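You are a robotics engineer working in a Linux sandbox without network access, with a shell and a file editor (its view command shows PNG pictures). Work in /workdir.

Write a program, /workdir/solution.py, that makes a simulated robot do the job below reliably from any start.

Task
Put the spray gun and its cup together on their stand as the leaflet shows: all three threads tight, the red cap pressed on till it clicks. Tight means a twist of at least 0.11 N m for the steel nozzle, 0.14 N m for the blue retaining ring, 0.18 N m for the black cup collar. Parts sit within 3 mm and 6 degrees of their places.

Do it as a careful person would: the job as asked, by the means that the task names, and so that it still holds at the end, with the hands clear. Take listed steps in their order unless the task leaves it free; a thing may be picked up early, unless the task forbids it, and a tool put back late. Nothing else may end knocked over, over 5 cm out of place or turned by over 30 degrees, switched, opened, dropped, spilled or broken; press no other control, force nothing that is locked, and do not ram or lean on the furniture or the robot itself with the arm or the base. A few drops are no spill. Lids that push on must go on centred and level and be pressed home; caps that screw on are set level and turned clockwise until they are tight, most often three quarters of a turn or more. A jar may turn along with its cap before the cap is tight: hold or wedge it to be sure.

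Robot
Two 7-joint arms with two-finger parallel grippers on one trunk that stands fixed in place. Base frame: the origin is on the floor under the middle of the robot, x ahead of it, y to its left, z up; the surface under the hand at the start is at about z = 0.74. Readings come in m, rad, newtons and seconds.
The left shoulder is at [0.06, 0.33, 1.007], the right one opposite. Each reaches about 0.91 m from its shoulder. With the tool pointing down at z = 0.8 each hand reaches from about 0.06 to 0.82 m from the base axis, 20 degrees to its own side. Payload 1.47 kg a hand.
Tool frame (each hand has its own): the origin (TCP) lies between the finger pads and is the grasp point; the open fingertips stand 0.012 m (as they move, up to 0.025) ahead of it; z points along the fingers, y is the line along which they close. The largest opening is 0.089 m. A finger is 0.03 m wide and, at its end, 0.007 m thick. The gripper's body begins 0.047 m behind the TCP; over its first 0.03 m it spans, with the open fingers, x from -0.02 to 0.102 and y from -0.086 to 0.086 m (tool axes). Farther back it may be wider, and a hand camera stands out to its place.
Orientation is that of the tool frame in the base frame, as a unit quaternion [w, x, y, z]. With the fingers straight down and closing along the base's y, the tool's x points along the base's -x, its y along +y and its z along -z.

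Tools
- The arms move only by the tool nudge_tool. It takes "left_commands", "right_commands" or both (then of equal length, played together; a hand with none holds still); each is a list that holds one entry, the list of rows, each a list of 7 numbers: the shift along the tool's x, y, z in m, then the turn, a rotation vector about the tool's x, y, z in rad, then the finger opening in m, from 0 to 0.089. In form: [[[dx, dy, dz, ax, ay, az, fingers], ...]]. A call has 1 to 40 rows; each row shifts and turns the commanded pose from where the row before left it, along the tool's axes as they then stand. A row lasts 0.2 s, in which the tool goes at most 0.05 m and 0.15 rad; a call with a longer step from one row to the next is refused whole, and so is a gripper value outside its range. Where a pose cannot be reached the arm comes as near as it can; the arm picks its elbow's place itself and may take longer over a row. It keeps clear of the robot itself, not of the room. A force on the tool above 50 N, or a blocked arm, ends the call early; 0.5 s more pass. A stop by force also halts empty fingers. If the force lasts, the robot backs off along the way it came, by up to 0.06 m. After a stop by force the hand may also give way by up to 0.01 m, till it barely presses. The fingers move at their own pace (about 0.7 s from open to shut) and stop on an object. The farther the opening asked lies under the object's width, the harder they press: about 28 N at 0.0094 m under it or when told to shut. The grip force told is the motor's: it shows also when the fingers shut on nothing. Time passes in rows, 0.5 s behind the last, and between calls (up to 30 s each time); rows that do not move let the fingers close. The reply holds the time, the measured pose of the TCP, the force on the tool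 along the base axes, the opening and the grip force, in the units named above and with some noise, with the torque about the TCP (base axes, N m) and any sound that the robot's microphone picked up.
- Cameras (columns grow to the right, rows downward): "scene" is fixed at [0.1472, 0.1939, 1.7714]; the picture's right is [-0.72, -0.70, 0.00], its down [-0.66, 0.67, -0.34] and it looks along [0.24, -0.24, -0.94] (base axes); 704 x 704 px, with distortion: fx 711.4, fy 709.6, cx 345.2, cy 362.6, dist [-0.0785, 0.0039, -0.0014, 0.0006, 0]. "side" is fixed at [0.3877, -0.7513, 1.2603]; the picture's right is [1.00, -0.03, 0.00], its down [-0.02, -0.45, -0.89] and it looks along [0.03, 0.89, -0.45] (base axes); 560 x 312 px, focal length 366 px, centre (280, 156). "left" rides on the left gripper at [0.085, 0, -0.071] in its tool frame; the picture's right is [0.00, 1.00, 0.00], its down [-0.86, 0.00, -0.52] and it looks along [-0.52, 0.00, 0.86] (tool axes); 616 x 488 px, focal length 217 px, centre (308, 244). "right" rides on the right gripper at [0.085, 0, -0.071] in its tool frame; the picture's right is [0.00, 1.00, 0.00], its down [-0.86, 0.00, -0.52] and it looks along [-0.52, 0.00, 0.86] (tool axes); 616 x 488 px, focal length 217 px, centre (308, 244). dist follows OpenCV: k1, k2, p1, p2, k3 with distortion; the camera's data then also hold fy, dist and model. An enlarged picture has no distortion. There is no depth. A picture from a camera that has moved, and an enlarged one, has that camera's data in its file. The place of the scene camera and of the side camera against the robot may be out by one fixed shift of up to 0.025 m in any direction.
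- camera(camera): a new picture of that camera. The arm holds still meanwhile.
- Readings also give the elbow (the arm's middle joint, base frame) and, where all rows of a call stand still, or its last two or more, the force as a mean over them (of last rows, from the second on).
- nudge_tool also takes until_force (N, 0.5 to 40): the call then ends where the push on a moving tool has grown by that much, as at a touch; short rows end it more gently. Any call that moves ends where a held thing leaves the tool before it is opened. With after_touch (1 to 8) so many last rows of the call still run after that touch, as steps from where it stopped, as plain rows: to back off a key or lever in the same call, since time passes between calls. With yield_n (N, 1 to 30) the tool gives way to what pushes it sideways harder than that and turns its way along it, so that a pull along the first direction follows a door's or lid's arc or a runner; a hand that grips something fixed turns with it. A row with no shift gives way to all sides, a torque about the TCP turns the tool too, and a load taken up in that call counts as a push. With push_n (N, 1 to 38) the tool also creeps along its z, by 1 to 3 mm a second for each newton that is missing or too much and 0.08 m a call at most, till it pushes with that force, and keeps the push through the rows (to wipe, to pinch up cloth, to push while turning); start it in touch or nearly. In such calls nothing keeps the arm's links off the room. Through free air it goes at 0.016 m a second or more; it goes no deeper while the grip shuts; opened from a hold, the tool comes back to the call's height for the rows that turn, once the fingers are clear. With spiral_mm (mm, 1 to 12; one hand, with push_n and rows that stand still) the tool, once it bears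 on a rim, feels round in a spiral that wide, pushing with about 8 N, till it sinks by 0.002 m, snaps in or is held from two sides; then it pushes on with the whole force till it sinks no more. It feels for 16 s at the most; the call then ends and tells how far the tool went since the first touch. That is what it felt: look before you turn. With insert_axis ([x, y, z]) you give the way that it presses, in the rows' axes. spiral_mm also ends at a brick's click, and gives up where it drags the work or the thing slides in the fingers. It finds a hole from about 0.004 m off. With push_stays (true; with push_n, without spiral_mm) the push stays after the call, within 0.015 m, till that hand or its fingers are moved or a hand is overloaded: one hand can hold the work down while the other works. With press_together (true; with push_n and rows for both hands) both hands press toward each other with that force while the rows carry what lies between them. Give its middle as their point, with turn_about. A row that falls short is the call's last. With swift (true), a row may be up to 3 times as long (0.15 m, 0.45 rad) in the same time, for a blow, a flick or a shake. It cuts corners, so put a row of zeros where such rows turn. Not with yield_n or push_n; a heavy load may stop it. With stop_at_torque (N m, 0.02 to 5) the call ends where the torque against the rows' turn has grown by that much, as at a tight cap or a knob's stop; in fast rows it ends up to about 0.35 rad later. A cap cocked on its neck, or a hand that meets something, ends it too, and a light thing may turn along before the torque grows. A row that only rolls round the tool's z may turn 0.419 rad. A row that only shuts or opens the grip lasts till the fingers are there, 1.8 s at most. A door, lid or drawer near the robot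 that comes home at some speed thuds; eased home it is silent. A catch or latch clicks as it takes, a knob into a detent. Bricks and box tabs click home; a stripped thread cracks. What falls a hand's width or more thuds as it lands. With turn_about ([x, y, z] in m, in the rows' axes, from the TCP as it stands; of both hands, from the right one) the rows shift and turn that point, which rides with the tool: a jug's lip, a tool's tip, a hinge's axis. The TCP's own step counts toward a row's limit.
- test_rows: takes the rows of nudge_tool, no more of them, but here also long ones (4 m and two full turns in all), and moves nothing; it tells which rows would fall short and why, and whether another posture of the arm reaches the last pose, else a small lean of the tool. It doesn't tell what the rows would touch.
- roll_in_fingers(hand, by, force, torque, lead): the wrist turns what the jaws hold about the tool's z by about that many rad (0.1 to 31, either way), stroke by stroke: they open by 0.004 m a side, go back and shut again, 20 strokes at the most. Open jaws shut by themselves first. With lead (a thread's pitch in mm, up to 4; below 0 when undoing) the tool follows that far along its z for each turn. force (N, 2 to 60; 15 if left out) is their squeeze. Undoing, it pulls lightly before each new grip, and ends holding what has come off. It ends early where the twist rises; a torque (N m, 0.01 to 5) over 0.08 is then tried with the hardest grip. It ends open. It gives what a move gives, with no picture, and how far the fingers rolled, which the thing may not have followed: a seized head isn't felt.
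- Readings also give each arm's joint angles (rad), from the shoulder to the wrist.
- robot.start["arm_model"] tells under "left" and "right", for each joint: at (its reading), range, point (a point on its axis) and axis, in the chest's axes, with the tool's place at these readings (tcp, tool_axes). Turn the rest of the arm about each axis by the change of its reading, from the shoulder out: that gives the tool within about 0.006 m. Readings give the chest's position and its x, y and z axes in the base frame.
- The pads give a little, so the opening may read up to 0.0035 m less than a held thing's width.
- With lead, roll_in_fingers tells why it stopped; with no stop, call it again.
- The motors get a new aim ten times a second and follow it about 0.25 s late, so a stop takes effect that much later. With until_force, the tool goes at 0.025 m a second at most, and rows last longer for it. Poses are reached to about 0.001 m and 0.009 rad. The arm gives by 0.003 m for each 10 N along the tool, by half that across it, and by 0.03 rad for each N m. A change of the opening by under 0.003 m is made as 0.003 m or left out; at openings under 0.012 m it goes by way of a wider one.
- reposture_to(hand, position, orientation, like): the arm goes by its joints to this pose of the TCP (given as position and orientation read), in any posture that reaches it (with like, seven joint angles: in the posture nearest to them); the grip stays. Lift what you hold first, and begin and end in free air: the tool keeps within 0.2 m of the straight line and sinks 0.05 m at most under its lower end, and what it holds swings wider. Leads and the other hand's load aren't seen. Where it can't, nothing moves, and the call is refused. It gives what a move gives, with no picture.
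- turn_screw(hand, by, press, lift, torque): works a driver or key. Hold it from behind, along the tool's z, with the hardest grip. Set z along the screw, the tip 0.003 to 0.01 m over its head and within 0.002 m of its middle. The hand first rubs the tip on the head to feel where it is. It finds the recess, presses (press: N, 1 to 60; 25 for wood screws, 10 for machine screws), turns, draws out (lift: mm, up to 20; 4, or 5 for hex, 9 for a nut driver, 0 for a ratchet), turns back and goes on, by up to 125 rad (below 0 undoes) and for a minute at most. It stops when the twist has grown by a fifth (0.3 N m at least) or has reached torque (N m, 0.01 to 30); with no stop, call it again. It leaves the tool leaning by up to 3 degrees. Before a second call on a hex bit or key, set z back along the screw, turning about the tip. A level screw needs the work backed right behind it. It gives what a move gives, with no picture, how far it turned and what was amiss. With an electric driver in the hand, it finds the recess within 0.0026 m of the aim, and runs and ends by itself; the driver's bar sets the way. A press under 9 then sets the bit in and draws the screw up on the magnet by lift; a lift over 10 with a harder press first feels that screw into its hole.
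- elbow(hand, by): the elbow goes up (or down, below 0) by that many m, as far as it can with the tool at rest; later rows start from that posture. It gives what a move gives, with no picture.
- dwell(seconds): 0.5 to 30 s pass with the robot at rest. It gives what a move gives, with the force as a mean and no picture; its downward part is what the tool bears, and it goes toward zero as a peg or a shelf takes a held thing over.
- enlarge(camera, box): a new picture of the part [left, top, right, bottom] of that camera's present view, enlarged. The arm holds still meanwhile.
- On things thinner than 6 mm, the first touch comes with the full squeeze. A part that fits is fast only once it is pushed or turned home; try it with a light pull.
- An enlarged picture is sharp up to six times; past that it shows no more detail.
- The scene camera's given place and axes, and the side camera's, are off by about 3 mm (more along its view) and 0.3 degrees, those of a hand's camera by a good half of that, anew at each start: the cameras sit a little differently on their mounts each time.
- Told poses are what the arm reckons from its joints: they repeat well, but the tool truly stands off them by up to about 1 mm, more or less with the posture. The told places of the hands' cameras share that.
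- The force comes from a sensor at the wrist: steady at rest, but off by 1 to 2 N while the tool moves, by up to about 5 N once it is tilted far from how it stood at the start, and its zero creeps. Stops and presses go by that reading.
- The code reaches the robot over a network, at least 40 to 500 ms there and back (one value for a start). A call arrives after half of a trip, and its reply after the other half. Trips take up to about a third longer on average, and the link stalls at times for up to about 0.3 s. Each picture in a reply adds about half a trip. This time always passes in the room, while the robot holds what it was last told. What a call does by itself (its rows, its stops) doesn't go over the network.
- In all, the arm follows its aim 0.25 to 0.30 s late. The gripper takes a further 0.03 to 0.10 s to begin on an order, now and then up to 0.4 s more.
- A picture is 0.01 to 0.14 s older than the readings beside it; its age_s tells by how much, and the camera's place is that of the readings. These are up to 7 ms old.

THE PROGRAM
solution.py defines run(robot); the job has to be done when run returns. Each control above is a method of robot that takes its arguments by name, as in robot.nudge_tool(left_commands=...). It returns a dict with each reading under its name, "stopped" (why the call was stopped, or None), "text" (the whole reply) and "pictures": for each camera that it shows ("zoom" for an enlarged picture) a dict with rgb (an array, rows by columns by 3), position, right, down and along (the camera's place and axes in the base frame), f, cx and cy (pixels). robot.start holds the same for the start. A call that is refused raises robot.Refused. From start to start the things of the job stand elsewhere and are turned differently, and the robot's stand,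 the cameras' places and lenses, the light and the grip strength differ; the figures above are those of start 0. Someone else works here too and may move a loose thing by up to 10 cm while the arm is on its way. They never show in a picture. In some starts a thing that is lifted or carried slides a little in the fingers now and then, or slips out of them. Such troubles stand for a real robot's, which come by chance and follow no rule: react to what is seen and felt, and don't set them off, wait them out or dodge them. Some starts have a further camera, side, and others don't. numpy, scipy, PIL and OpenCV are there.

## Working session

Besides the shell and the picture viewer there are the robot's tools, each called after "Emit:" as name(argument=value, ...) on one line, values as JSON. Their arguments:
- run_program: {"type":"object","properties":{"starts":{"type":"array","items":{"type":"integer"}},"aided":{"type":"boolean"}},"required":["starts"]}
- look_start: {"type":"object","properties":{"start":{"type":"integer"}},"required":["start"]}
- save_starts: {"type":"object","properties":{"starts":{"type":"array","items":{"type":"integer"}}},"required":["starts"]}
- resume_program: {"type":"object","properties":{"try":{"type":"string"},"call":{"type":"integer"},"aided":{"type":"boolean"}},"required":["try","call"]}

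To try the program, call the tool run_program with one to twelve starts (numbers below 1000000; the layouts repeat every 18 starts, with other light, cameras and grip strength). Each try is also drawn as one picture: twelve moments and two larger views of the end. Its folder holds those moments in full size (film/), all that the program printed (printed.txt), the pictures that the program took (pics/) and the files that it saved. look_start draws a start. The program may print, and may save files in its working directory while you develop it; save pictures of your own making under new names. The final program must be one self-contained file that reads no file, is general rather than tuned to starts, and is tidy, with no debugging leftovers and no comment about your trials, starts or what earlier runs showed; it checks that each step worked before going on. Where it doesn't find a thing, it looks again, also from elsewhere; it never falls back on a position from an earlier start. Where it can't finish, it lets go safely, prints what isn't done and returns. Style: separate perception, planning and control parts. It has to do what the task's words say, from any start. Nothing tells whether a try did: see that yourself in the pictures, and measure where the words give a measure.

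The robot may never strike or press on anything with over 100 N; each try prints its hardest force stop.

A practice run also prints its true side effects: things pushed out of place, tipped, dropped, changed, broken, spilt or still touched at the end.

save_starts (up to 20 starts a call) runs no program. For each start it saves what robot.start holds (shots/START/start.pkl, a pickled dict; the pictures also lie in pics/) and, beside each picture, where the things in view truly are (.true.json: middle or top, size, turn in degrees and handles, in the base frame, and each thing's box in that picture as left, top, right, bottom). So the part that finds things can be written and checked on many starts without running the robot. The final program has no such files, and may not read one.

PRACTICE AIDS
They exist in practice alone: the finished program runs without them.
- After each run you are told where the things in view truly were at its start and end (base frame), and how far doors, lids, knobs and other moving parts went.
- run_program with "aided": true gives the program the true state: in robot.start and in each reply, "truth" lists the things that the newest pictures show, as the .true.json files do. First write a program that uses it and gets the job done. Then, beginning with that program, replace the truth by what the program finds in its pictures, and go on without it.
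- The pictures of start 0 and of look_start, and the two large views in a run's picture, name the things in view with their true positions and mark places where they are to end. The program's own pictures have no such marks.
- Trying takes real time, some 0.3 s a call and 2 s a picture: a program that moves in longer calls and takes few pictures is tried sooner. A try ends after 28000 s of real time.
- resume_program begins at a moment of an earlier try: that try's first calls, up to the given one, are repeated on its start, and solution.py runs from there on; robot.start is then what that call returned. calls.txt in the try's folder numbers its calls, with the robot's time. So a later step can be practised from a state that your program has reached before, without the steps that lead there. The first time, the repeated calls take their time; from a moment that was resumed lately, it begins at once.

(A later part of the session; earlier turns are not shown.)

```bash
cd /workdir; cat src/k_arm.py; sed -n 1,260p src/m_job.py
```

```text
# =============================================================================
# Control: one arm with its hand and camera
# =============================================================================

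class Trouble(Exception):
    """A step did not go as planned."""


class Link:
    """The robot's controls, with its newest readings and all that it has heard."""

    def __init__(self, robot):
        self.robot, self.start = robot, robot.start
        self.readings, self.sounds = dict(robot.start), []

    def call(self, control, **arguments):
        try:
            reply = getattr(self.robot, control)(**arguments)
        except self.robot.Refused as refusal:
            raise Trouble(f"{control} was refused: {refusal}") from refusal
        self.readings.update(reply)
        self.sounds += [line for line in reply["text"].splitlines() if line.startswith("heard")]
        return reply

    @property
    def heard_click(self):
        return any("snap" in sound or "click" in sound for sound in self.sounds)


class Arm:
    """Moves one hand along straight lines and takes pictures with its camera."""

    def __init__(self, link, side):
        self.link, self.side = link, side
        self.reach = Reach(side, link.start["arm_model"][side], link.start["chest position"])
        self.lens = link.start["pictures"][side]
        self.mount_error = np.zeros(6)
        self.asked_opening = min(self.opening, WIDE_OPEN)
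        self.camera_in_tool = self.pose.inverse() * Pose(self.lens["position"], camera_axes(self.lens))

    # ---- readings ----

    def reading(self, name):
        return np.array(self.link.readings[f"{self.side}_{name}"], float)

    @property
    def pose(self):
        w, x, y, z = self.reading("orientation")
        return Pose(self.reading("position"), Rotation.from_quat([x, y, z, w]).as_matrix())

    @property
    def opening(self):
        return float(self.reading("gripper_width"))

    @property
    def grips(self):
        return self.reading("finger_force") > 4 and self.opening > 1.5 * MM

    @property
    def twist(self):
        return float(self.reading("torque")[2])

    @property
    def elbow_is_out(self):
        return abs(self.reading("joint angles")[2]) > 0.8

    @property
    def roll(self):
        """The wrist's roll, with the whole turns taken from its joint."""
        by_joint = np.pi + self.reading("joint angles")[6] * (1 if self.side == "right" else -1)
        return by_joint + wrap(self.reach.roll_of(self.pose) - by_joint)

    # ---- pictures ----

    def _view(self, picture):
        """The camera's place is reckoned from the tool's, so that both share the arm's error."""
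        placed = {**picture, "position": self.pose.outward(self.camera_in_tool.origin)}
        return View(placed, self.pose, self.opening, self.mount_error)

    def enlarge(self, centre, width):
        """An enlarged picture of the part of the camera's view that is so many pixels wide."""
        size = np.array(self.lens["rgb"].shape[1::-1])
        half = size * np.clip(width / size[0], 1 / 6, 1) / 2
        centre = np.clip(centre, half, size - half)
        box = np.round(np.concatenate([centre - half, centre + half])).astype(int).tolist()
        return self._view(self.link.call("enlarge", camera=self.side, box=box)["pictures"]["zoom"])

    def look_at(self, point, radius):
        """An enlarged picture of a ball in space."""
        local = (self.pose * self.camera_in_tool).inward(point)
        depth = max(local[2], 0.03)
        centre = np.array([self.lens["cx"], self.lens["cy"]]) + self.lens["f"] * local[:2] / depth
        return self.enlarge(centre, 2.6 * self.lens["f"] * radius * norm(local) / depth ** 2)

    def tiles(self):
        """Four enlargements that cover the bench from a survey pose."""
        focal, centre = self.lens["f"], np.array([self.lens["cx"], self.lens["cy"]])
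        outward = 1 if self.side == "left" else -1
        return [self.enlarge(centre + focal * np.array([across * outward, down]), 0.945 * focal)
                for across in (-0.66, 0.25) for down in (-0.75, -0.105)]

    # ---- motion ----

    def rows(self, waypoints, step=0.04):
        """Rows that lead through the waypoints and keep the wrist within its range."""
        rows, last, roll = [], self.pose, self.roll
        for goal in waypoints:
            for pose in self.reach.between(last, roll, goal, step):
                move = last.inverse() * pose
                rows.append([*move.origin.tolist(), *turn_vector(move.axes).tolist(), self.asked_opening])
                last = pose
            roll = self.reach.roll_towards(goal, roll)
        return rows

    def still(self, count):
        return [[0.0] * 6 + [self.asked_opening]] * count

    def play(self, rows, **options):
        """Play rows; returns why they were stopped, or None."""
        for first in range(0, len(rows), 40):
            options[f"{self.side}_commands"] = [rows[first:first + 40]]
            stopped = self.link.call("nudge_tool", **options)["stopped"]
            if stopped:
                return stopped
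        return None

    def move(self, *waypoints, step=0.04):
        """Go through free air."""
        for _ in range(3):
            stopped = self.play(self.rows(waypoints, step) + self.still(2))
            miss = self.pose.inverse() * waypoints[-1]
            if stopped:
                raise Trouble(f"the {self.side} arm was stopped: {stopped}")
            if norm(miss.origin) < 3 * MM and norm(turn_vector(miss.axes)) < 0.03:
                return
            waypoints = waypoints[-1:]
        raise Trouble(f"the {self.side} arm fell short by {norm(miss.origin):.3f} m")

    def settle(self, goal, tolerance=0.35 * MM):
        """Come as close to a nearby pose as the joints allow."""
        for _ in range(4):
            miss = self.pose.inverse() * goal
            if norm(miss.origin * [1, 1, 0.5]) < tolerance and norm(turn_vector(miss.axes)) < 0.008:
                return
            self.play(self.rows([goal]) + self.still(1))

    def feel(self, goal, force, step=2 * MM):
        """Go slowly towards a pose till the push has grown by a force; tells whether it did."""
        return self.play(self.rows([goal], step) + self.still(2), until_force=force) is not None

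    def back_off(self, distance):
        self.move(self.reach.drawn_in(self.pose.shifted(-self.pose.axes[:, 2] * distance)))

    def swing(self, goal):
        """Go to a pose by the joints, into the posture with the elbow up; the arm stays where it is if it can't."""
        x, y, z, w = Rotation.from_matrix(goal.axes).as_quat()
        with suppress(Trouble):
            self.link.call("reposture_to", hand=self.side, position=goal.origin.tolist(), orientation=[w, x, y, z],
                           like=self.reach.posture(goal))

    def set_opening(self, opening):
        self.asked_opening = float(np.clip(opening, 0, WIDE_OPEN))
        self.play(self.still(3))


# =============================================================================
# Control: moving about the bench and keeping track of it
# =============================================================================

SURVEY_PLACES = {"left": (0.49, 0.22, 1.15), "right": (0.49, -0.14, 1.15)}
SURVEY_SHIFTS = ((0, 0, 0), (0.04, 0.04, 0), (0.06, -0.04, 0), (-0.03, 0.02, 0))
INSPECTION_ROLLS = (1.2, np.pi, 2 * np.pi - 1.2)
SWING_SAG = 0.05
PARKING_PLACES = {"left": (0.33, 0.42, 1.08), "right": (0.33, -0.42, 1.08)}


@dataclass
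class Load:
    """A part in a hand."""

    arm: Arm
    part: Part
    gripped: Pose           # the part's pose in the tool's frame as the fingers closed
    width: float
    marks: Marks = None
    slide: float = 0.0

    @property
    def held(self):
        return self.gripped * Pose(-UP * self.slide)

    @property
    def tips(self):
        return self.held.inward([0, 0, fingertip_lead(self.width)])[2]

    @property
    def pose(self):
        return self.arm.pose * self.held

    def tool_for(self, pose):
        return pose * self.held.inverse()

    def look(self):
        return self.arm.look_at(self.pose.outward(self.part.middle), self.part.size + 0.008)


class Station:
    """Both arms at the bench: they look it over, fetch parts and set them down."""

    def __init__(self, robot):
        self.link = Link(robot)
        self.arms = [Arm(self.link, side) for side in ("left", "right")]
        self.reaches = [arm.reach for arm in self.arms]
        self.survey_shifts = cycle(SURVEY_SHIFTS)
        self.bench = None
        self.homes = {}         # the gun and the seat, as each arm reckons them
        self.load = None
        self.doubted = {}       # parts that may not stand upright, with the places where they were last

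    # ---- moving about ----

    def cross(self, arm, goal, hang=0.025):
        """Go to a pose by way of the travel height. Straight moves let the elbow drift out; a swing brings it up."""
        def above(pose, level):
            return [arm.reach.drawn_in(pose.at_height(level))] if pose.origin[2] < level - 3 * MM else []

        far = norm((goal.origin - arm.pose.origin)[:2]) > 0.05
        swings = arm.elbow_is_out or max(goal.tilt, arm.pose.tilt) > STEEP_LEAN or (far and self.load is None)
        level = TRAVEL + hang + SWING_SAG * swings
        for pose in above(arm.pose, level):
            arm.move(pose)
        if swings:
            arm.swing([*above(goal, level), goal][0])
        arm.move(*above(goal, TRAVEL + hang), goal)

    def hover(self, arm, point, roll):
        self.cross(arm, arm.reach.drawn_in(arm.reach.pose([*point[:2], TRAVEL + 0.025], roll)))

    def park(self, arm):
        place = PARKING_PLACES[arm.side]
        if norm(arm.pose.origin - place) > 0.02:
            self.cross(arm, arm.reach.pose(place, np.clip(arm.roll, ROLLS[0], ROLLS[-1])))

    def other(self, arm):
        return self.arms[arm is self.arms[0]]

    def nearest_arm(self, point):
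        return min(self.arms, key=lambda arm: norm(arm.reach.shoulder - point))

    # ---- looking the bench over ----

    def overviews(self):
        """A picture of the whole bench from each hand; each time from other places."""
        shift = next(self.survey_shifts)
        for arm in sorted(self.arms, key=lambda arm: arm.pose.origin[2]):
            self.cross(arm, Pose(SURVEY_PLACES[arm.side], TOOL_DOWN).shifted(shift))
        return [Overview(arm.tiles()) for arm in self.arms]

    def calibrate(self, arm, overview):
        """Find the camera's error on its mount, and the gun and the seat, by looking at them from all round."""
        self.park(self.other(arm))
        gun, seat = self.bench.home("gun"), self.bench.home("seat")
        views = [(overview, GUN_HEAD), (overview, CUP_SEAT)]
        rolls = np.linspace(0.6, 2 * np.pi - 0.6, 4)
        for roll in rolls if arm.roll < np.pi else rolls[::-1]:
            self.hover(arm, (gun + seat) / 2, roll)
            views += [(arm.look_at(gun - 0.01 * UP, 0.03), GUN_HEAD), (arm.look_at(seat, 0.045), CUP_SEAT)]
        result = calibrate(views, gun, seat)
        if result is None:
            raise Trouble("the views of the stand do not agree")
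        arm.mount_error, (gun, seat) = result
        self.homes[arm] = {"gun": gun, "seat": seat}

    def map_bench(self):
        overviews = self.overviews()
        stand = find_stand(overviews)
        if stand is None:
            raise Trouble("the stand was not found")
        self.bench = Bench(stand)
        for arm, overview in zip(self.arms, overviews):
            self.calibrate(arm, overview)
            overview.camera = overview.corrected(arm.mount_error)
        gun, seat = (np.mean([self.homes[arm][name] for arm in self.arms], axis=0) for name in ("gun", "seat"))
        self.bench.stand = Pose(gun * [1, 1, 0], turn(UP * np.arctan2(*(seat - gun)[1::-1])))
        self.bench.survey(overviews, LEAFLET_ORDER)
        if len(self.bench.loose) < len(LEAFLET_ORDER):
            self.survey()

    def survey(self):
        upright = [part for part in LEAFLET_ORDER if not self.bench.is_on_stand(part) and part not in self.doubted]
        self.bench.survey(self.overviews(), upright)

    def doubt(self, part, place):
        self.bench.loose.pop(part, None)
        self.doubted[part] = place

    # ---- fetching a part ----

    def plan_grasp(self, part, foot, upright_only=False):
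        return plan_grasp(part, foot, self.bench.home(part.home), self.bench.obstacles(part), self.reaches,
                          [arm.roll for arm in self.arms], upright_only)

    def sight(self, arm, part, views, slack):
        """Add a close view of a loose part and correct its place by it."""
        foot = self.bench.loose.pop(part).origin
        views.append(arm.look_at(foot + part.middle, part.size + slack))
        fit = measure_part(views, part, Pose(foot), slack, self.bench.heights_for(part, foot), self.bench.solids_near(foot))
        if fit is None:
            self.doubted[part] = foot
            raise Trouble(f"the {part.name} is not where it was")
        self.bench.loose[part] = fit.pose
        return fit.pose.origin

    def arm_with(self, reach):
        return self.arms[self.reaches.index(reach)]

    def take(self, part, grasp=None):
        """Pick a loose part up and lift it to the travel height."""
        foot = self.bench.loose[part].origin
        grasp = grasp or self.with_room(part, foot, lambda: self.plan_grasp(part, foot))
        arm = self.arm_with(grasp.reach)
        self.park(self.other(arm))
        arm.asked_opening = grasp.opening
        self.cross(arm, grasp.gate(foot))
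        views = []
        arm.move(grasp.near(self.sight(arm, part, views, 0.012)))
        foot = self.sight(arm, part, views, 0.004)
        self.close_on(arm, grasp, Pose(foot, turn(UP * horn_heading(views, Pose(foot))) if part is AIR_CAP else None))
        del self.bench.loose[part]
        arm.move(arm.pose.shifted(UP * 0.015), grasp.near(foot).shifted(UP * 0.005), grasp.gate(foot))

    def with_room(self, part, point, plan):
        """Plan a hold on a part; if there is no room for the fingers, set the loose parts next to it aside."""
        gaps = {other: norm((pose.origin - point)[:2]) - other.shape.radius - part.size
                for other, pose in self.bench.loose.items() if other is not part}
        hold = plan()
        for other in sorted(gaps, key=gaps.get):
            grasp = hold is None and gaps[other] < 0.03 and self.plan_grasp(other, self.bench.loose[other].origin)
            if grasp:
                self.take(other, grasp)
                self.set_aside()
                hold = plan()
        if hold is None:
            self.doubt(part, point)
            raise Trouble(f"there is no room for the fingers at the {part.name}")
        return hold

    def close_on(self, arm, grasp, pose):
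        """Go down round a part from the near pose and grip it."""
        part, foot = grasp.part, pose.origin
        arm.settle(grasp.near(foot), 1.5 * MM)
        if not arm.feel(grasp.holding(foot), 8, 5 * MM):
            arm.settle(grasp.holding(foot), (0.35 if part.twist else 0.6) * MM)
        if norm(arm.pose.origin - grasp.holding(foot).origin) < 2 * MM:
            arm.set_opening(part.width - SQUEEZE)
        if not (arm.grips and part.fits_between(arm.opening)):
            arm.set_opening(grasp.opening)
            arm.move(grasp.near(foot))
            raise Trouble(f"the fingers did not close on the {part.name}")
        self.load = Load(arm, part, arm.pose.inverse() * pose, part.width)
        self.load.gripped.origin[1] = 0
        self.load.marks = Marks(self.load.look(), part.shape, self.load.pose)

    def check_grip(self):
        if not (self.load.arm.grips and self.load.part.fits_between(self.load.arm.opening)):
            raise Trouble(f"the {self.load.part.name} has slipped")

    def follow_slide(self):
        """See how far the held part has slid down in the fingers."""
        self.check_grip()
        slide, match = self.load.marks.slide(self.load.look())
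        if match < 0.22:
            raise Trouble(f"the {self.load.part.name} has turned in the fingers")
        self.load.slide = slide if abs(slide) > 0.8 * MM else 0.0
        if self.load.slide > (self.load.part.grip_top - self.load.part.tips) / 2:
            raise Trouble(f"the {self.load.part.name} has slid too far to hang straight")

    def regrip(self):
        """Take a part that has slid, and that now bears on something, at the usual height again."""
        arm, part = self.load.arm, self.load.part
        if self.load.slide > 1.5 * MM:
            arm.set_opening(part.width + 2 * FINGER_GAP)
            arm.settle(arm.pose.shifted(-UP * self.load.slide))
            arm.set_opening(part.width - SQUEEZE)
            self.load.slide = 0.0

    # ---- setting it down ----

    def carry(self, pose):
        hang = max(self.load.arm.pose.origin[2] - self.load.pose.origin[2], 0.025)
        self.cross(self.load.arm, self.load.tool_for(pose), hang)

    def let_go(self):
        """Open the hand and draw it clear of the part."""
        arm, part = self.load.arm, self.load.part
        arm.set_opening(part.width + 2 * FINGER_GAP)
        self.load = None
        arm.back_off(part.shape.height - part.tips + 0.016)

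    def set_aside(self):
        """Put the held part down on a free place of the bench, on its foot if the hand can turn it so far."""
        load, arm, part = self.load, self.load.arm, self.load.part
        release = plan_release(part, load.held, load.width)
        obstacles = self.bench.obstacles()
        for spot in free_spots(part, self.bench, arm.reach):
            tool = plan_setting_down(part, load.held, release, spot, obstacles, arm.reach, arm.roll)
            if tool and self.plan_grasp(part, spot, upright_only=True):
                break
        else:
            raise Trouble(f"there is no free place for the {part.name}")
        self.cross(arm, tool.shifted(UP * 0.025), max(release.height, 0.025))
        arm.feel(tool.shifted(-UP * 0.005), 3)
        arm.set_opening(release.opening)
        if release.stands:
            self.bench.loose[part] = Pose([*load.pose.origin[:2], BENCH])
        else:
            self.doubted[part] = spot
        self.load = None
        arm.move(arm.reach.drawn_in(arm.pose.shifted(UP * (part.shape.height + 0.02))))

    def empty_hand(self):
        """Put down what a hand holds after trouble; whether held or lost, it may have tipped."""
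        load = self.load
```

```bash
cd /workdir; sed -n 260,620p src/m_job.py
```

```text
        load = self.load
        if load:
            if load.arm.grips:
                self.set_aside()
            self.doubt(load.part, load.pose.origin)
            self.load = None

    # ---- standing a fallen part up ----

    def inspect(self, part, places):
        """The pose of a part that is near one of some places, in whatever attitude."""
        for place in places:
            arm = self.nearest_arm(place)
            self.park(self.other(arm))
            arm.asked_opening, views = 0.03, []
            for roll in INSPECTION_ROLLS[::1 if arm.roll < np.pi else -1]:
                self.hover(arm, place, roll)
                views.append(arm.look_at(place * [1, 1, 0] + UP * (BENCH + part.size), part.size + 0.03))
            pose = fit_anyhow(views, part, place, 0.02, self.bench.solids_near(place))
            if pose:
                self.bench.forget_clutter(pose.outward(part.middle), part.size + 0.012)
                return pose
            self.bench.searched[part].append(place)
        raise Trouble(f"the {part.name} was not found")

    def pinch(self, part, pose):
        """Grip a fallen part and lift it off the bench."""
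        self.doubted[part] = middle = pose.outward(part.middle)
        reach, tool, pinch = self.with_room(
            part, middle, lambda: plan_pinch(part, pose, self.bench.obstacles(), self.reaches))
        arm, above = self.arm_with(reach), tool.shifted(way_up(tool) * (2 * part.size + 0.01))
        self.park(self.other(arm))
        arm.asked_opening = pinch.opening
        self.cross(arm, reach.drawn_in(above))
        arm.settle(tool.shifted(way_up(tool) * 0.02))
        if not arm.feel(tool, 4, 4 * MM):
            arm.settle(tool, 0.6 * MM)
        if norm(arm.pose.origin - tool.origin) < 3 * MM:
            arm.set_opening(pinch.width - SQUEEZE)
        if arm.grips and abs(arm.opening - pinch.width) < 0.004:
            self.load = Load(arm, part, arm.pose.inverse() * pose, pinch.width)
            del self.doubted[part]
        else:
            arm.set_opening(pinch.opening)
        arm.move(reach.drawn_in(above))
        if self.load is None:
            raise Trouble(f"the fingers did not close on the fallen {part.name}")

    def stand_up(self, part):
        """Find a lost or doubted part and, if it has tipped, turn it back onto its foot."""
        places = self.bench.places_to_search(part, self.doubted.pop(part, self.bench.home(part.home)))
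        for _ in range(4):
            pose = self.inspect(part, places)
            standing = self.bench.standing(part, pose.outward(part.middle) - part.middle)
            if pose.tilt < 0.09 and (part.reversible or pose.axes[2, 2] > 0) and self.plan_grasp(part, standing.origin):
                self.bench.loose[part] = standing
            else:
                self.pinch(part, pose)
                self.set_aside()
            if part in self.bench.loose:
                return
            places = [self.doubted.pop(part)]
        raise Trouble(f"the {part.name} does not stand")


# =============================================================================
# Control: the job
# =============================================================================

ATTEMPTS = 7
COLLAR_STROKE = 1.8


def persist(step, recover=lambda: None):
    """Do a step; after trouble, recover and do it again, a few times."""
    for attempt in range(ATTEMPTS):
        try:
            if attempt:
                recover()
            return step()
        except Trouble as trouble:
            if attempt == ATTEMPTS - 1:
                raise
            print(f"Trying again: {trouble}.")


class Job(Station):
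    """Puts the parts together."""

    def __init__(self, robot):
        super().__init__(robot)
        self.to_do = [f"fit the {part.name}" for part in LEAFLET_ORDER]

    def assemble(self):
        persist(self.map_bench)
        for part in LEAFLET_ORDER:
            self.install(part)
            self.to_do.pop(0)

    def install(self, part):
        self.survey_shifts = cycle(SURVEY_SHIFTS)
        persist(lambda: self.fit(part), self.recover)
        if part is AIR_CAP:
            persist(self.align_horns)
        if part is COLLAR:
            persist(self.tighten_collar)

    def recover(self):
        self.empty_hand()
        self.survey()

    def retire(self):
        """Put down what is still held and draw both hands clear."""
        for step in [self.empty_hand] + [lambda arm=arm: self.park(arm) for arm in self.arms]:
            try:
                step()
            except Trouble as trouble:
                print(f"While clearing up: {trouble}.")

    # ---- bringing a part to its place ----

    def fetch(self, part):
        """Take a part in such a way that the hand can fit it; returns the pose in which it goes to its place."""
        for _ in range(2):
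            if part not in self.bench.loose:
                self.stand_up(part)
            self.take(part)
            place = self.plan_fitting()
            if place:
                return place
            self.set_aside()
        raise Trouble(f"the hand does not reach the place of the {part.name}")

    def fit(self, part):
        if not self.has_dropped_in(part):
            self.bring(part)
        self.bench.fitted.append(part)

    def bring(self, part):
        place = self.fetch(part)
        arm = self.load.arm
        self.carry(place.at_height(self.bench.top_at(part.home) + 0.010))
        self.follow_slide()
        self.link.sounds.clear()
        self.lower(place)
        finishes = {NOZZLE: self.screw_on_gun, RING: self.screw_on_gun, COLLAR: self.run_collar_down, RED_CAP: self.press_on}
        if part in finishes:
            self.regrip()
        finishes.get(part, self.let_go)()
        if part is not SPRING and not self.sits(arm, part):
            raise Trouble(f"the {part.name} does not sit in its place")

    def plan_fitting(self):
        """The pose in which the held part goes to its place; None if the hand cannot bring it there as it holds it."""
        arm, part = self.load.arm, self.load.part
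        if arm.pose.tilt > 0.05:
            return None
        foot = self.homes[arm][part.home] + UP * max(part.rest, part.room - self.load.tips)
        options = {"sweep": COLLAR_STROKE} if part is COLLAR else {}
        if part is AIR_CAP:
            options = {"headings": self.bench.stand_heading + np.array([0, np.pi])}
        rise = self.bench.top_at(part.home) + 0.010 - foot[2]
        return plan_placing(part, self.load.held, foot, self.bench.obstacles(), arm.reach, arm.roll, rise, **options)

    def lower(self, place):
        """Lower the held part, which hangs over its place, till it bears on what takes it or the fingers have no room."""
        load, arm, part = self.load, self.load.arm, self.load.part
        home = self.homes[arm][part.home][2]
        bears = home + (part.entry if part.twist else part.rest)
        arm.settle(load.tool_for(place.at_height(self.bench.top_at(part.home) + 0.004)))
        for _ in range(3):
            lowest = home + part.room - load.tips
            if arm.feel(load.tool_for(place.at_height(max(bears - 0.003, lowest))), 5):
                self.follow_slide()
            self.check_grip()
            if load.pose.origin[2] < max(bears, lowest) + 0.0025:
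                return
            arm.play(arm.still(3), push_n=6, spiral_mm=3)
            place = load.pose
        raise Trouble(f"the {part.name} does not go on")

    def has_dropped_in(self, part):
        """A part that was lost right over its place may have fallen into it; one that needs fastening is taken again."""
        home = self.bench.home(part.home)
        if part is SPRING or part not in self.doubted or norm((self.doubted[part] - home)[:2]) > 0.012:
            return False
        arm = self.nearest_arm(home)
        self.park(self.other(arm))
        self.hover(arm, home, 0.6)
        sits = self.sits(arm, part)
        if sits and (part.twist or part is RED_CAP):
            self.bench.loose[part] = self.bench.place_of(part)
        return sits and part not in self.bench.loose

    def sits(self, arm, part):
        """See whether a part sits in its place, if need be from several sides. The needle's height shows the spring's."""
        self.bench.loose.pop(part, None)
        self.doubted.pop(part, None)
        place = Pose(self.homes[arm][part.home] + UP * part.rest)
        for roll in (None, 1.5, np.pi, 4.8):
            if roll:
                self.hover(arm, place.origin, roll)
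            view = arm.look_at(place.outward(part.middle), max(part.size + 0.012, 0.03))
            rise, support = height_on_axis(view, part, place, self.bench.solids_near(place.origin))
            if support > 0.4 and abs(rise) < 3.3 * MM:
                return True
        if support > 0.5:
            self.bench.loose[part] = place.shifted(UP * rise)
        else:
            self.doubted[part] = place.origin
        return False

    def align_horns(self):
        """Turn the air cap on the gun till its horns lie along the stand."""
        self.load = None
        grasp = self.plan_grasp(AIR_CAP, self.bench.place_of(AIR_CAP).origin, upright_only=True)
        if grasp is None:
            raise Trouble("there is no room for the fingers at the air cap")
        arm = self.arm_with(grasp.reach)
        place = Pose(self.homes[arm]["gun"] + UP * AIR_CAP.rest)
        self.park(self.other(arm))
        arm.asked_opening = grasp.opening
        self.cross(arm, grasp.near(place.origin))
        for _ in range(4):
            view = arm.look_at(place.outward(AIR_CAP.middle), 0.03)
            error = wrap(horn_heading([view], place) - self.bench.stand_heading, np.pi)
            if abs(error) < np.radians(2.5):
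                return
            self.close_on(arm, grasp, place)
            arm.move(Pose(place.origin, turn(-UP * error)) * Pose(-place.origin) * arm.pose)
            self.let_go()
        raise Trouble("the air cap's horns do not lie along the stand")

    # ---- the threads on the gun ----

    def roll_on(self, angle, torque):
        """Turn the held part in the fingers; tells how far, and whether the twist rose to the torque."""
        arm = self.load.arm
        reply = self.link.call("roll_in_fingers", hand=arm.side, by=angle, force=20, lead=PITCH / MM, torque=torque)
        arm.asked_opening = self.load.part.width + 2 * FINGER_GAP
        return reply["fingers rolled"], "torque asked" in (reply["stopped"] or "")

    def screw_on_gun(self):
        arm, part = self.load.arm, self.load.part
        turned, tight = 0.0, False
        for _ in range(4):
            rolled, tight = self.roll_on(max(THREAD_TURN + 2 - turned, 2), 1.3 * part.twist)
            turned += rolled
            if tight:
                break
        for _ in range(2):
            tight |= self.roll_on(0.6, 1.9 * part.twist)[1]
        if not tight or turned < THREAD_TURN - 3:
            self.link.call("roll_in_fingers", hand=arm.side, by=-turned - 1, force=20, lead=-PITCH / MM)
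            arm.set_opening(part.width - SQUEEZE)
            raise Trouble(f"the {part.name} did not screw home")
        self.let_go()

    # ---- the collar ----

    def run_collar_down(self):
        """Spin the collar down its thread, pressing a little so that the cup stays behind."""
        def rows(count, opening, advance=0.0, angle=0.0):
            return [[0, 0, advance / count, 0, 0, angle / count, opening]] * count

        arm, press, lead = self.load.arm, 0.002, PITCH * COLLAR_STROKE / (2 * np.pi)
        shut, clear = COLLAR.width - 0.007, COLLAR.width + 0.008
        forth = rows(1, shut) + rows(1, shut, press) + rows(6, shut, angle=COLLAR_STROKE) + rows(1, shut, lead - press)
        back = rows(1, shut) + rows(1, clear) + rows(5, clear, angle=-COLLAR_STROKE) + rows(1, clear)
        for stroke in range(int(THREAD_TURN / COLLAR_STROKE) + 2):
            if arm.play(back + forth if stroke else forth):
                break
        self.let_go()

    def tighten_collar(self):
        """One hand holds the cup while the other turns the collar tight."""
        turner = self.nearest_arm(self.bench.home("seat"))
        holder = self.other(turner)
        hold = plan_cup_hold(self.bench.stand, self.homes[holder]["seat"])
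        before = hold.shifted(-hold.axes[:, 2] * 0.055)
        self.park(turner)
        holder.asked_opening = CUP.width + 0.018
        self.cross(holder, before)
        try:
            if holder.feel(hold, 6, 5 * MM):
                raise Trouble("the fingers met something at the cup")
            holder.set_opening(CUP.width - 0.008)
            self.turn_collar(turner, holder, hold)
        finally:
            holder.set_opening(CUP.width + 0.018)
            holder.move(before)
            self.park(holder)

    def turn_collar(self, turner, holder, hold):
        collar = self.homes[turner]["seat"] + UP * COLLAR.rest
        grips = [plan_collar_hold(hold, collar, angle) for angle in np.arange(-0.35, 0.36, 0.07)]
        above = grips[0].shifted(-grips[0].axes[:, 2] * 0.045)
        turner.asked_opening = COLLAR.width + 0.010
        self.cross(turner, above)
        try:
            if turner.feel(grips[0], 6, 5 * MM):
                raise Trouble("the fingers met something at the collar")
            if not any(self.collar_stroke(turner, holder, grips) for _ in range(30)):
                raise Trouble("the collar did not get tight")
        finally:
            turner.set_opening(COLLAR.width + 0.010)
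            turner.move(above)
            self.park(turner)

    def collar_stroke(self, turner, holder, grips):
        """Turn the collar through the grips step by step; tells whether both wrists felt it get tight."""
        turner.asked_opening = COLLAR.width + 0.010
        turner.play(turner.still(2))
        turner.move(grips[0])
        unloaded, twists = turner.twist - holder.twist, [0.0]
        turner.set_opening(0)
        for grip, next_grip in zip(grips, grips[1:]):
            move = grip.inverse() * next_grip
            turner.play([[*move.origin.tolist(), *turn_vector(move.axes).tolist(), 0]])
            twists.append((turner.twist - holder.twist - unloaded) / 2)
            if min(twists[-2:]) > 1.6 * COLLAR.twist:
                return True
        return False

    # ---- the red cap ----

    def push_till_click(self, arm, forces):
        for force in forces:
            if not self.link.heard_click:
                arm.play(arm.still(8), push_n=force)
        return self.link.heard_click

    def press_on(self):
        """Press the cap till it clicks: first in the grip and, if that is too weak, with the fingertips on its top."""
        arm, cap = self.load.arm, self.load.pose
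        arm.set_opening(0)
        clicked = self.push_till_click(arm, (11, 14))
        self.let_go()
        if not clicked:
            arm.set_opening(0)
            on_top = Pose(cap.origin + UP * (RED_CAP.shape.height + fingertip_lead(0)), arm.pose.axes)
            arm.move(on_top.shifted(UP * 0.006))
            arm.feel(on_top.shifted(-UP * 0.003), 4)
            clicked = self.push_till_click(arm, (18, 25, 32))
            arm.back_off(0.015)
        if not clicked:
            self.bench.loose[RED_CAP] = Pose(cap.origin)
            raise Trouble("the red cap did not click")


def run(robot):
    job = Job(robot)
    try:
        job.assemble()
    except Trouble as trouble:
        print(f"Giving up: {trouble}.")
    job.retire()
    print(f"Not done: {', '.join(job.to_do)}." if job.to_do else "The gun and its cup are assembled.")
```

```bash
cd /workdir; cat devlog.py; cat ex14.py; cat t24.py t30.py; cat lg.sh; ls runs | tail -30; ls runs/034_start162 | head -50
```

```text
import pickle, time, base64
np.set_printoptions(precision=2, suppress=True, linewidth=200)
NCALL = [0]; LINK = [None]
def mm(x): return np.round(np.asarray(x) * 1000, 1).tolist()
LOG = open('log.txt', 'w')
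def log(*a): print('[%d]' % NCALL[0], *a, flush=True, file=LOG)
def dump(name, v):
    cv2.imwrite(name + '.jpg', np.ascontiguousarray(np.clip(v.rgb, 0, 255).astype('uint8')[:, :, ::-1]), [1, 97])
    pickle.dump(dict(pic={k: x for k, x in v.picture.items() if k != 'rgb'}, tool=(v.tool.origin, v.tool.axes), opening=v.opening, camera=(v.camera.origin, v.camera.axes), truth=LINK[0].readings.get('truth')), open(name + '.pkl', 'wb'))
_call = Link.call
TRACE = open('trace.txt', 'w')
def call(self, control, **k):
    LINK[0] = self
    r = _call(self, control, **k); NCALL[0] += 1
    t = r.get('text', ''); side = k.get('hand') or k.get('camera') or ('left' if 'left_commands' in k else 'right'); R = self.readings; side = 'left' if side == 'scene' else side
    print(NCALL[0], R['clock'], control, side, mm(R[side + '_position']), 'w', R[side + '_gripper_width'], R[side + '_finger_force'], 'F', R[side + '_contact_force'], 'T', R[side + '_torque'], 'J', R[side + '_joint angles'], file=TRACE, flush=True)
    if control not in ('enlarge', 'nudge_tool', 'camera', 'elbow', 'reposture_to') or 'short' in t or r.get('stopped') and 'as much as was asked' not in r['stopped'] or 'heard' in t or 'spiral_mm' in k or 'push_n' in k:
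        log('   ', control, side, '|', ' '.join(l for l in t.split('\n') if not l.startswith(('left_', 'right_', 'chest', 'truth', 'clock', 'left joints allow', 'right joints allow')))[:500], '| F', R[side + '_contact_force'])
    return r
Link.call = call
_enlarge = Arm.enlarge
def enlarge(self, c, w):
    v = _enlarge(self, c, w); v.name = 'v%03d' % NCALL[0]; dump(v.name, v); return v
Arm.enlarge = enlarge
def truth_of(part):
    for t in LINK[0].readings.get('truth', []):
        if t['name'] == part.name: return t
def tfoot(t): return np.r_[t['centre'][:2], t['foot_top_z'][0]]
_measure = measure_part
def measure_part(views, part, guess, *a):
    f = _measure(views, part, guess, *a); t = truth_of(part)
    log('  measure', part.name, views[-1].name, None if f is None else (mm(f.pose.origin), 'shift', mm(f.pose.origin - guess.origin), round(f.support, 2)), 'true', t and (mm(tfoot(t) - (f.pose if f else guess).origin), t['tilt']))
    return f
_cal = calibrate
def calibrate(*a):
    r = _cal(*a); log('calibrate', r and (mm(r[0]), mm(r[1]))); return r
_plan = plan_grasp
def plan_grasp(part, foot, home, ob, *a, **k):
    g = _plan(part, foot, home, ob, *a, **k)
    if a[2] and not g: return g
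    log('plan', part.name, mm(foot), g and '%s roll %.1f lean %d aside %d room %d' % (g.reach.side, g.reach.roll_of(g.holding(foot)), np.degrees(g.lean) + .5, g.aside * 1000, min(99, 1000 * g.room(foot, nearby(ob, foot, foot[2] + (g.tips - .002 if g.tips < 0 else .002))))), 't', LINK[0].readings['clock'])
    return g
def save_state(job, name, **more):
    b = job.bench
    P = lambda p: p and (p.origin, p.axes)
    pickle.dump(dict(call=NCALL[0], stand=P(b.stand), loose={k.name: P(v) for k, v in b.loose.items()}, fitted=[k.name for k in b.fitted], block=P(b.block),
        sheets=[s.astype('f4') for s in b.sheets], clutter=b.clutter.astype('f4'), first=b.first_tints.astype('f2'), homes=[job.homes[a] for a in job.arms], err=[a.mount_error for a in job.arms],
        asked=[a.asked_opening for a in job.arms], start={k: v for k, v in job.link.start.items() if k in ('arm_model', 'chest position')},
        lens=[{k: v for k, v in a.lens.items() if k != 'rgb'} for a in job.arms], cam=[P(a.camera_in_tool) for a in job.arms], more=more), open('state_%s.pkl' % name, 'wb'))
    log('state', name)
def load_job(robot, blob):
    import zlib
    s = pickle.loads(zlib.decompress(base64.b64decode(blob))); N = {p.name: p for p in LEAFLET_ORDER}
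    class R:
        Refused = robot.Refused
        start = {**robot.start, **s['start'], 'pictures': {side: {**s['lens'][i], 'rgb': np.zeros((488, 616, 3), 'uint8')} for i, side in enumerate(('left', 'right'))}}
        def __getattr__(self, k): return getattr(robot, k)
    job = Job(R()); NCALL[0] = s['call']; LINK[0] = job.link
    for i, a in enumerate(job.arms):
        a.mount_error, a.asked_opening, a.camera_in_tool = s['err'][i], s['asked'][i], Pose(*s['cam'][i]); job.homes[a] = s['homes'][i]
    b = job.bench = Bench(Pose(*s['stand'])); b.loose = {N[k]: Pose(*v) for k, v in s['loose'].items()}; b.fitted = [N[k] for k in s['fitted']]
    b.block = s['block'] and Pose(*s['block']); b.sheets, b.clutter, b.first_tints = s['sheets'], s['clutter'], s['first'].astype('f4')
    return job, s['more']
_slide = Marks.slide
def slide(self, view):
    r = _slide(self, view); L = JOB[0].load; t = truth_of(L.part)
    log('  in hand', L.part.name, view.name, 'w', L.arm.opening, 'slide %.1f match %.2f' % (r[0] * 1000, r[1]), 'true', t and (mm(L.arm.pose.inward(tfoot(t)) - L.gripped.origin), t['tilt']))
    return r
Marks.slide = slide
JOB = [None]; _init = Job.__init__
def init(self, robot):
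    JOB[0] = self; _init(self, robot)
Job.__init__ = init
_height = height_on_axis
def height_on_axis(view, part, place, others):
    r = _height(view, part, place, others); t = truth_of(part)
    log('  fitted', part.name, view.name, 'rise %.1f support %.2f' % (r[0] * 1000, r[1]), 'true', t and (mm(tfoot(t) - place.origin), t['tilt'], t['yaw']), *([truth_of(AIR_CAP) and truth_of(AIR_CAP)['yaw']] if part is RING else []))
    return r
_lower = Job.lower
def lower(self, place):
    try: _lower(self, place)
    finally:
        if self.load: log('  lowered', mm(self.load.pose.origin - self.homes[self.load.arm][self.load.part.home]), 'F', self.load.arm.reading('contact_force'))
Job.lower = lower
_install = Job.install
def install(self, part):
    if part in self.bench.fitted: return
    save_state(self, part.name.split()[-2] + '_' + part.name.split()[-1]); _install(self, part)
Job.install = install
_tighten = Job.tighten_collar
def tighten_collar(self):
    save_state(self, 'tighten'); _tighten(self)
Job.tighten_collar = tighten_collar
_survey = Bench.survey
def survey(self, overviews, parts):
    _survey(self, overviews, parts)
    log('survey: missing', [p.name for p in parts if p not in self.loose], 'sheets', len(self.sheets), 'clutter', len(self.clutter), 'block', self.block is not None)
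Bench.survey = survey
_anyhow = fit_anyhow
def fit_anyhow(views, part, point, reach, others):
    p = _anyhow(views, part, point, reach, others); t = truth_of(part)
    if p is None: log('  anyhow none', part.name, *[v.name for v in views], 'at', mm(point), 'true', t and (mm(t['centre']), t['tilt'])); return None
    f = Fit(p, 0)
    log('  anyhow', part.name, *[v.name for v in views], 'at', mm(point), 'score %.2f sup %.2f tilt %d' % (f.support, support(views, part.shape, f.pose, others), np.degrees(np.arccos(np.clip(f.pose.axes[2, 2], -1, 1)))), 'mid', mm(f.pose.outward(part.middle)), 'true', t and (mm(t['centre'] - f.pose.outward(part.middle + UP * part.horns / 2)), t['tilt']))
    return p
_pinch = plan_pinch
def plan_pinch(part, pose, ob, reaches):
    t = time.process_time(); r = _pinch(part, pose, ob, reaches)
    pickle.dump((part.name, pose.origin, pose.axes, ob.astype('f4')), open('pinch_%d.pkl' % NCALL[0], 'wb'))
    if r: rel = plan_release(part, r[2].held, r[2].width)
    log('  pinch', r and '%s roll %.1f lean %d slope %d w %.1f bite %.1f cost %.1f release %d stands %s' % (r[0].side, r[0].roll_of(r[1]), np.degrees(r[1].tilt), np.degrees(np.arcsin(r[1].axes[2, 1])), 1000 * r[2].width, 6 / (r[2].cost - rel.cost), r[2].cost, np.degrees(rel.lean), rel.stands), r and mm(r[1].origin), 'cpu %d' % (time.process_time() - t))
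    return r
_aside = Station.set_aside
def set_aside(self):
    L = self.load; v = L.look(); t = truth_of(L.part); log('  held', v.name, 'w', L.arm.opening, 'true', t and (mm(L.arm.pose.inward(t['centre']) - L.held.outward(L.part.middle + UP * L.part.horns / 2)), t['tilt']))
    _aside(self); v = L.arm.look_at(L.pose.origin * [1, 1, 0] + UP * BENCH, 0.06); t = truth_of(L.part)
    log('  set aside', v.name, mm(L.pose.origin), L.arm.reading('joint angles'), 'true', t and (mm(t['centre']), t['tilt']))
Station.set_aside = set_aside
_horn = horn_heading
def horn_heading(views, cap):
    r = _horn(views, cap); t = truth_of(AIR_CAP); log('  horns %.1f' % np.degrees(r), 'true', t and t['yaw'], 'stand %.1f' % np.degrees(JOB[0].bench.stand_heading)); return r
_print = print
def print(*a, **k):
    if 'file' in k: return _print(*a, **k)
    log('PRINT', *a); _print('[%d]' % NCALL[0], *a, **k)
_stroke = Job.collar_stroke
def collar_stroke(self, turner, holder, grips):
    play = turner.play; tw = []
    def p(rows, **k):
        r = play(rows, **k); tw.append((turner.twist, holder.twist)); return r
    turner.play = p
    try: r = _stroke(self, turner, holder, grips)
    finally: del turner.play
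    log('  stroke', tw, 'F', turner.reading('contact_force'), holder.reading('contact_force'), holder.reading('joint angles'))
    return r
Job.collar_stroke = collar_stroke
if 'BLOB' in globals():
    _Job = Job
    def run(robot):
        job, more = load_job(robot, BLOB); job.map_bench = lambda: None
        if 'experiment' in globals(): return experiment(job)
        try: job.assemble()
        except Trouble as trouble: print('Giving up', trouble)
        job.retire()

def run(robot):
    job = Job(robot); job.map_bench()
    rng = np.random.default_rng(int(robot.start['left_position'][0] * 1e5) + SEED)
    for part in [LEAFLET_ORDER[i] for i in sorted(rng.choice(13, COUNT, replace=False, p=WEIGHTS / WEIGHTS.sum()))]:
        job.survey_shifts = cycle(SURVEY_SHIFTS); t = None
        try:
            def grab():
                if part not in job.bench.loose: job.stand_up(part)
                foot = job.bench.loose[part].origin
                grasp = job.with_room(part, foot, lambda: job.plan_grasp(part, foot)); arm = job.arm_with(grasp.reach)
                job.park(job.other(arm)); arm.asked_opening = grasp.opening; job.cross(arm, grasp.gate(foot)); views = []
                arm.move(grasp.near(job.sight(arm, part, views, 0.012))); foot = job.sight(arm, part, views, 0.004)
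                job.close_on(arm, grasp, Pose(foot)); del job.bench.loose[part]
                return arm, grasp, foot
            arm, grasp, foot = persist(grab, job.recover)
            gate = grasp.gate(foot); tilt = turn(heading(rng.uniform(0, 6.28)) * rng.uniform(0.0, 0.3))
            way = [arm.pose.shifted(UP * 0.015), grasp.near(foot).shifted(UP * 0.005), arm.reach.drawn_in(Pose(gate.origin, tilt @ gate.axes))]
            if rng.uniform() < 0.25:
                arm.move(*way); way = [arm.reach.drawn_in(Pose(job.bench.home(part.home), way[-1].axes).at_height(way[-1].origin[2]))]
            rows = arm.rows(way); first = rng.integers(min(2, len(rows) - 1), len(rows))
            for r in rows[first:]: r[6] = grasp.opening
            arm.asked_opening = grasp.opening; arm.play(rows[:first + 2] + arm.still(1)); job.link.call('dwell', seconds=3)
            job.link.call('camera', camera='scene'); t = truth_of(part)
            log('DROP', part.name, 'from', mm(foot), '->', t and (mm(t['centre']), 'tilt', t['tilt']))
        except Trouble as e:
            log('SETUP', part.name, e)
            if job.load is None: continue
        n0 = NCALL[0]; why = []
        for attempt in range(3):
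            try:
                job.recover()
                if job.has_dropped_in(part): job.bench.fitted.append(part); why.append('dropped in'); break
                job.stand_up(part); foot = job.bench.loose[part].origin
                break
            except Trouble as e: why.append(str(e)); log('TROUBLE', e)
        else: why.append('FAILED')
        job.link.call('camera', camera='scene'); tt = truth_of(part)
        off = tt and part in job.bench.loose and round(1000 * norm(tfoot(tt) - job.bench.loose[part].origin))
        print(part.name, t and (mm(t['centre']), t['tilt']), '->', tt and tt['tilt'], 'off', off, NCALL[0] - n0, why)
        if job.load:
            try: job.empty_hand()
            except Trouble as e: print('stuck', e); break
    job.retire()
SEED, COUNT = 1, 6
WEIGHTS = np.array([2, 2, 1, 1, 2, 2, 2, 1.5, 1.5, 1, 1.5, 1.5, 2.0])
# pinch plans on an empty bench
from dv import *
import time
st=pickle.load(open('shots/0/start.pkl','rb'));R=[Reach(h,st['arm_model'][h],st['chest position']) for h in('left','right')]
cases=[(SPRING,90),(NEEDLE,90),(GASKET,24),(GASKET,44),(BAFFLE,90),(NOZZLE,90),(NOZZLE,118),(AIR_CAP,95),(AIR_CAP,180),(RING,20),(RING,90),(RING,180),(CUP,90),(CUP,180),(LINER,87),(LINER,180),(STRAINER,144),(LID,126),(LID,102),(COLLAR,90),(COLLAR,180),(RED_CAP,90),(RED_CAP,180)]
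for p,t in cases[int(sys.argv[1])::2]:
    t0=time.time();n=len(pinches(p));t1=time.time()
    ax=leaning(0.5,np.radians(t));pose=Pose([.5,-.2,BENCH+p.shape.hang(ax)],ax)
    r=plan_pinch(p,pose,np.zeros((0,3)),R)
    if r is None: print(p.name,t,'NONE');continue
    reach,tool,pn=r;rel=plan_release(p,pn.held,pn.width);up=np.array([np.sin(rel.lean),0,-np.cos(rel.lean)])
    A=Pose([0,0,0],np.array([np.cross([0,1,0],up),[0,1,0],up]))
    low=(A*pn.held);drop=rel.height+low.origin[2]-p.shape.hang(low.axes)
    print('%-20s %3d tip %2d n %5d | lean %2d w %.1f bite %.1f cost %.2f | release %3d tilt %3d drop %.1f %s | %.0f+%.0fs'%(p.name,t,np.degrees(p.tipping_angle),n,np.degrees(tool.tilt),1000*pn.width,6/(pn.cost-rel.cost),pn.cost,np.degrees(rel.lean),np.degrees(np.arccos(up@pn.held.axes[:,2])),1000*drop,rel.stands,t1-t0,time.time()-t1),flush=True)
from t18 import *
def state(run,name):
    s=pickle.load(open(f'runs/{run}/state_{name}.pkl','rb'));N={p.name:p for p in LEAFLET_ORDER}
    b=Bench(Pose(*s['stand']));b.loose={N[k]:Pose(*v) for k,v in s['loose'].items()};b.fitted=[N[k] for k in s['fitted']]
    b.block=s['block'] and Pose(*s['block']);b.sheets,b.clutter=s['sheets'],s['clutter']
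    R=[Reach(h,s['start']['arm_model'][h],s['start']['chest position']) for h in('left','right')]
    return b,R

def plot(points,centre,extra=None,k=4000,size=700):
    im=np.full((size,size,3),255,'uint8')
    for p in points[np.argsort(points[:,2])]:
        c=cv2.applyColorMap(np.uint8([[np.clip((p[2]-BENCH)/0.05,0,1)*255]]),cv2.COLORMAP_JET)[0,0].tolist()
        cv2.circle(im,(int(size/2+(p[0]-centre[0])*k),int(size/2-(p[1]-centre[1])*k)),3,c,-1)
    for p in [] if extra is None else extra: cv2.circle(im,(int(size/2+(p[0]-centre[0])*k),int(size/2-(p[1]-centre[1])*k)),1,(0,0,0),-1)
    return im
if __name__=='__main__':
    b,R=state('033_start148','white_gasket');f=b.loose[GASKET].origin
    a=plot(b.obstacles(GASKET),f,Pose(f).outward(GASKET.shape.rims()))
    name,o,ax,ob=pickle.load(open('runs/033_start152/pinch_112.pkl','rb'));pose=Pose(o,ax);m=pose.outward(NEEDLE.middle)
    cv2.imwrite('pics/g.png',np.hstack([a,plot(ob,m,pose.outward(NEEDLE.shape.rims()))]))
#!/bin/bash
d=$(ls -d /workdir/runs/$1* | tail -1); cut -c1-${2:-330} $d/log.txt | sed -e 's/the force on the tool changed by as much as was asked; the commanded pose now lies on the row.s line, as far along as the tool got/touch/' -e 's/nudge_tool //'
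029_start131
029_start132
029_start133
030_start130
031_start134
031_start135
032_start140
032_start141
032_start142
032_start143
033_start144
033_start145
033_start146
033_start147
033_start148
033_start149
033_start150
033_start151
033_start152
033_start153
033_start154
033_start155
034_start156
034_start157
034_start158
034_start159
034_start160
034_start161
034_start162
034_start163
calls.txt
film
film.png
log.txt
pics
pinch_132.pkl
pinch_227.pkl
pinch_79.pkl
printed.txt
solution.py
trace.txt
v005.jpg
v005.pkl
v006.jpg
v006.pkl
v007.jpg
v007.pkl
v008.jpg
v008.pkl
v009.jpg
v009.pkl
v010.jpg
v010.pkl
v011.jpg
v011.pkl
v012.jpg
v012.pkl
v017.jpg
v017.pkl
v018.jpg
v018.pkl
v020.jpg
v020.pkl
v021.jpg
v021.pkl
v023.jpg
v023.pkl
v024.jpg
v024.pkl
v026.jpg
v026.pkl
v027.jpg
v027.pkl
v033.jpg
v033.pkl
v034.jpg
v034.pkl
v036.jpg
v036.pkl
v037.jpg
```

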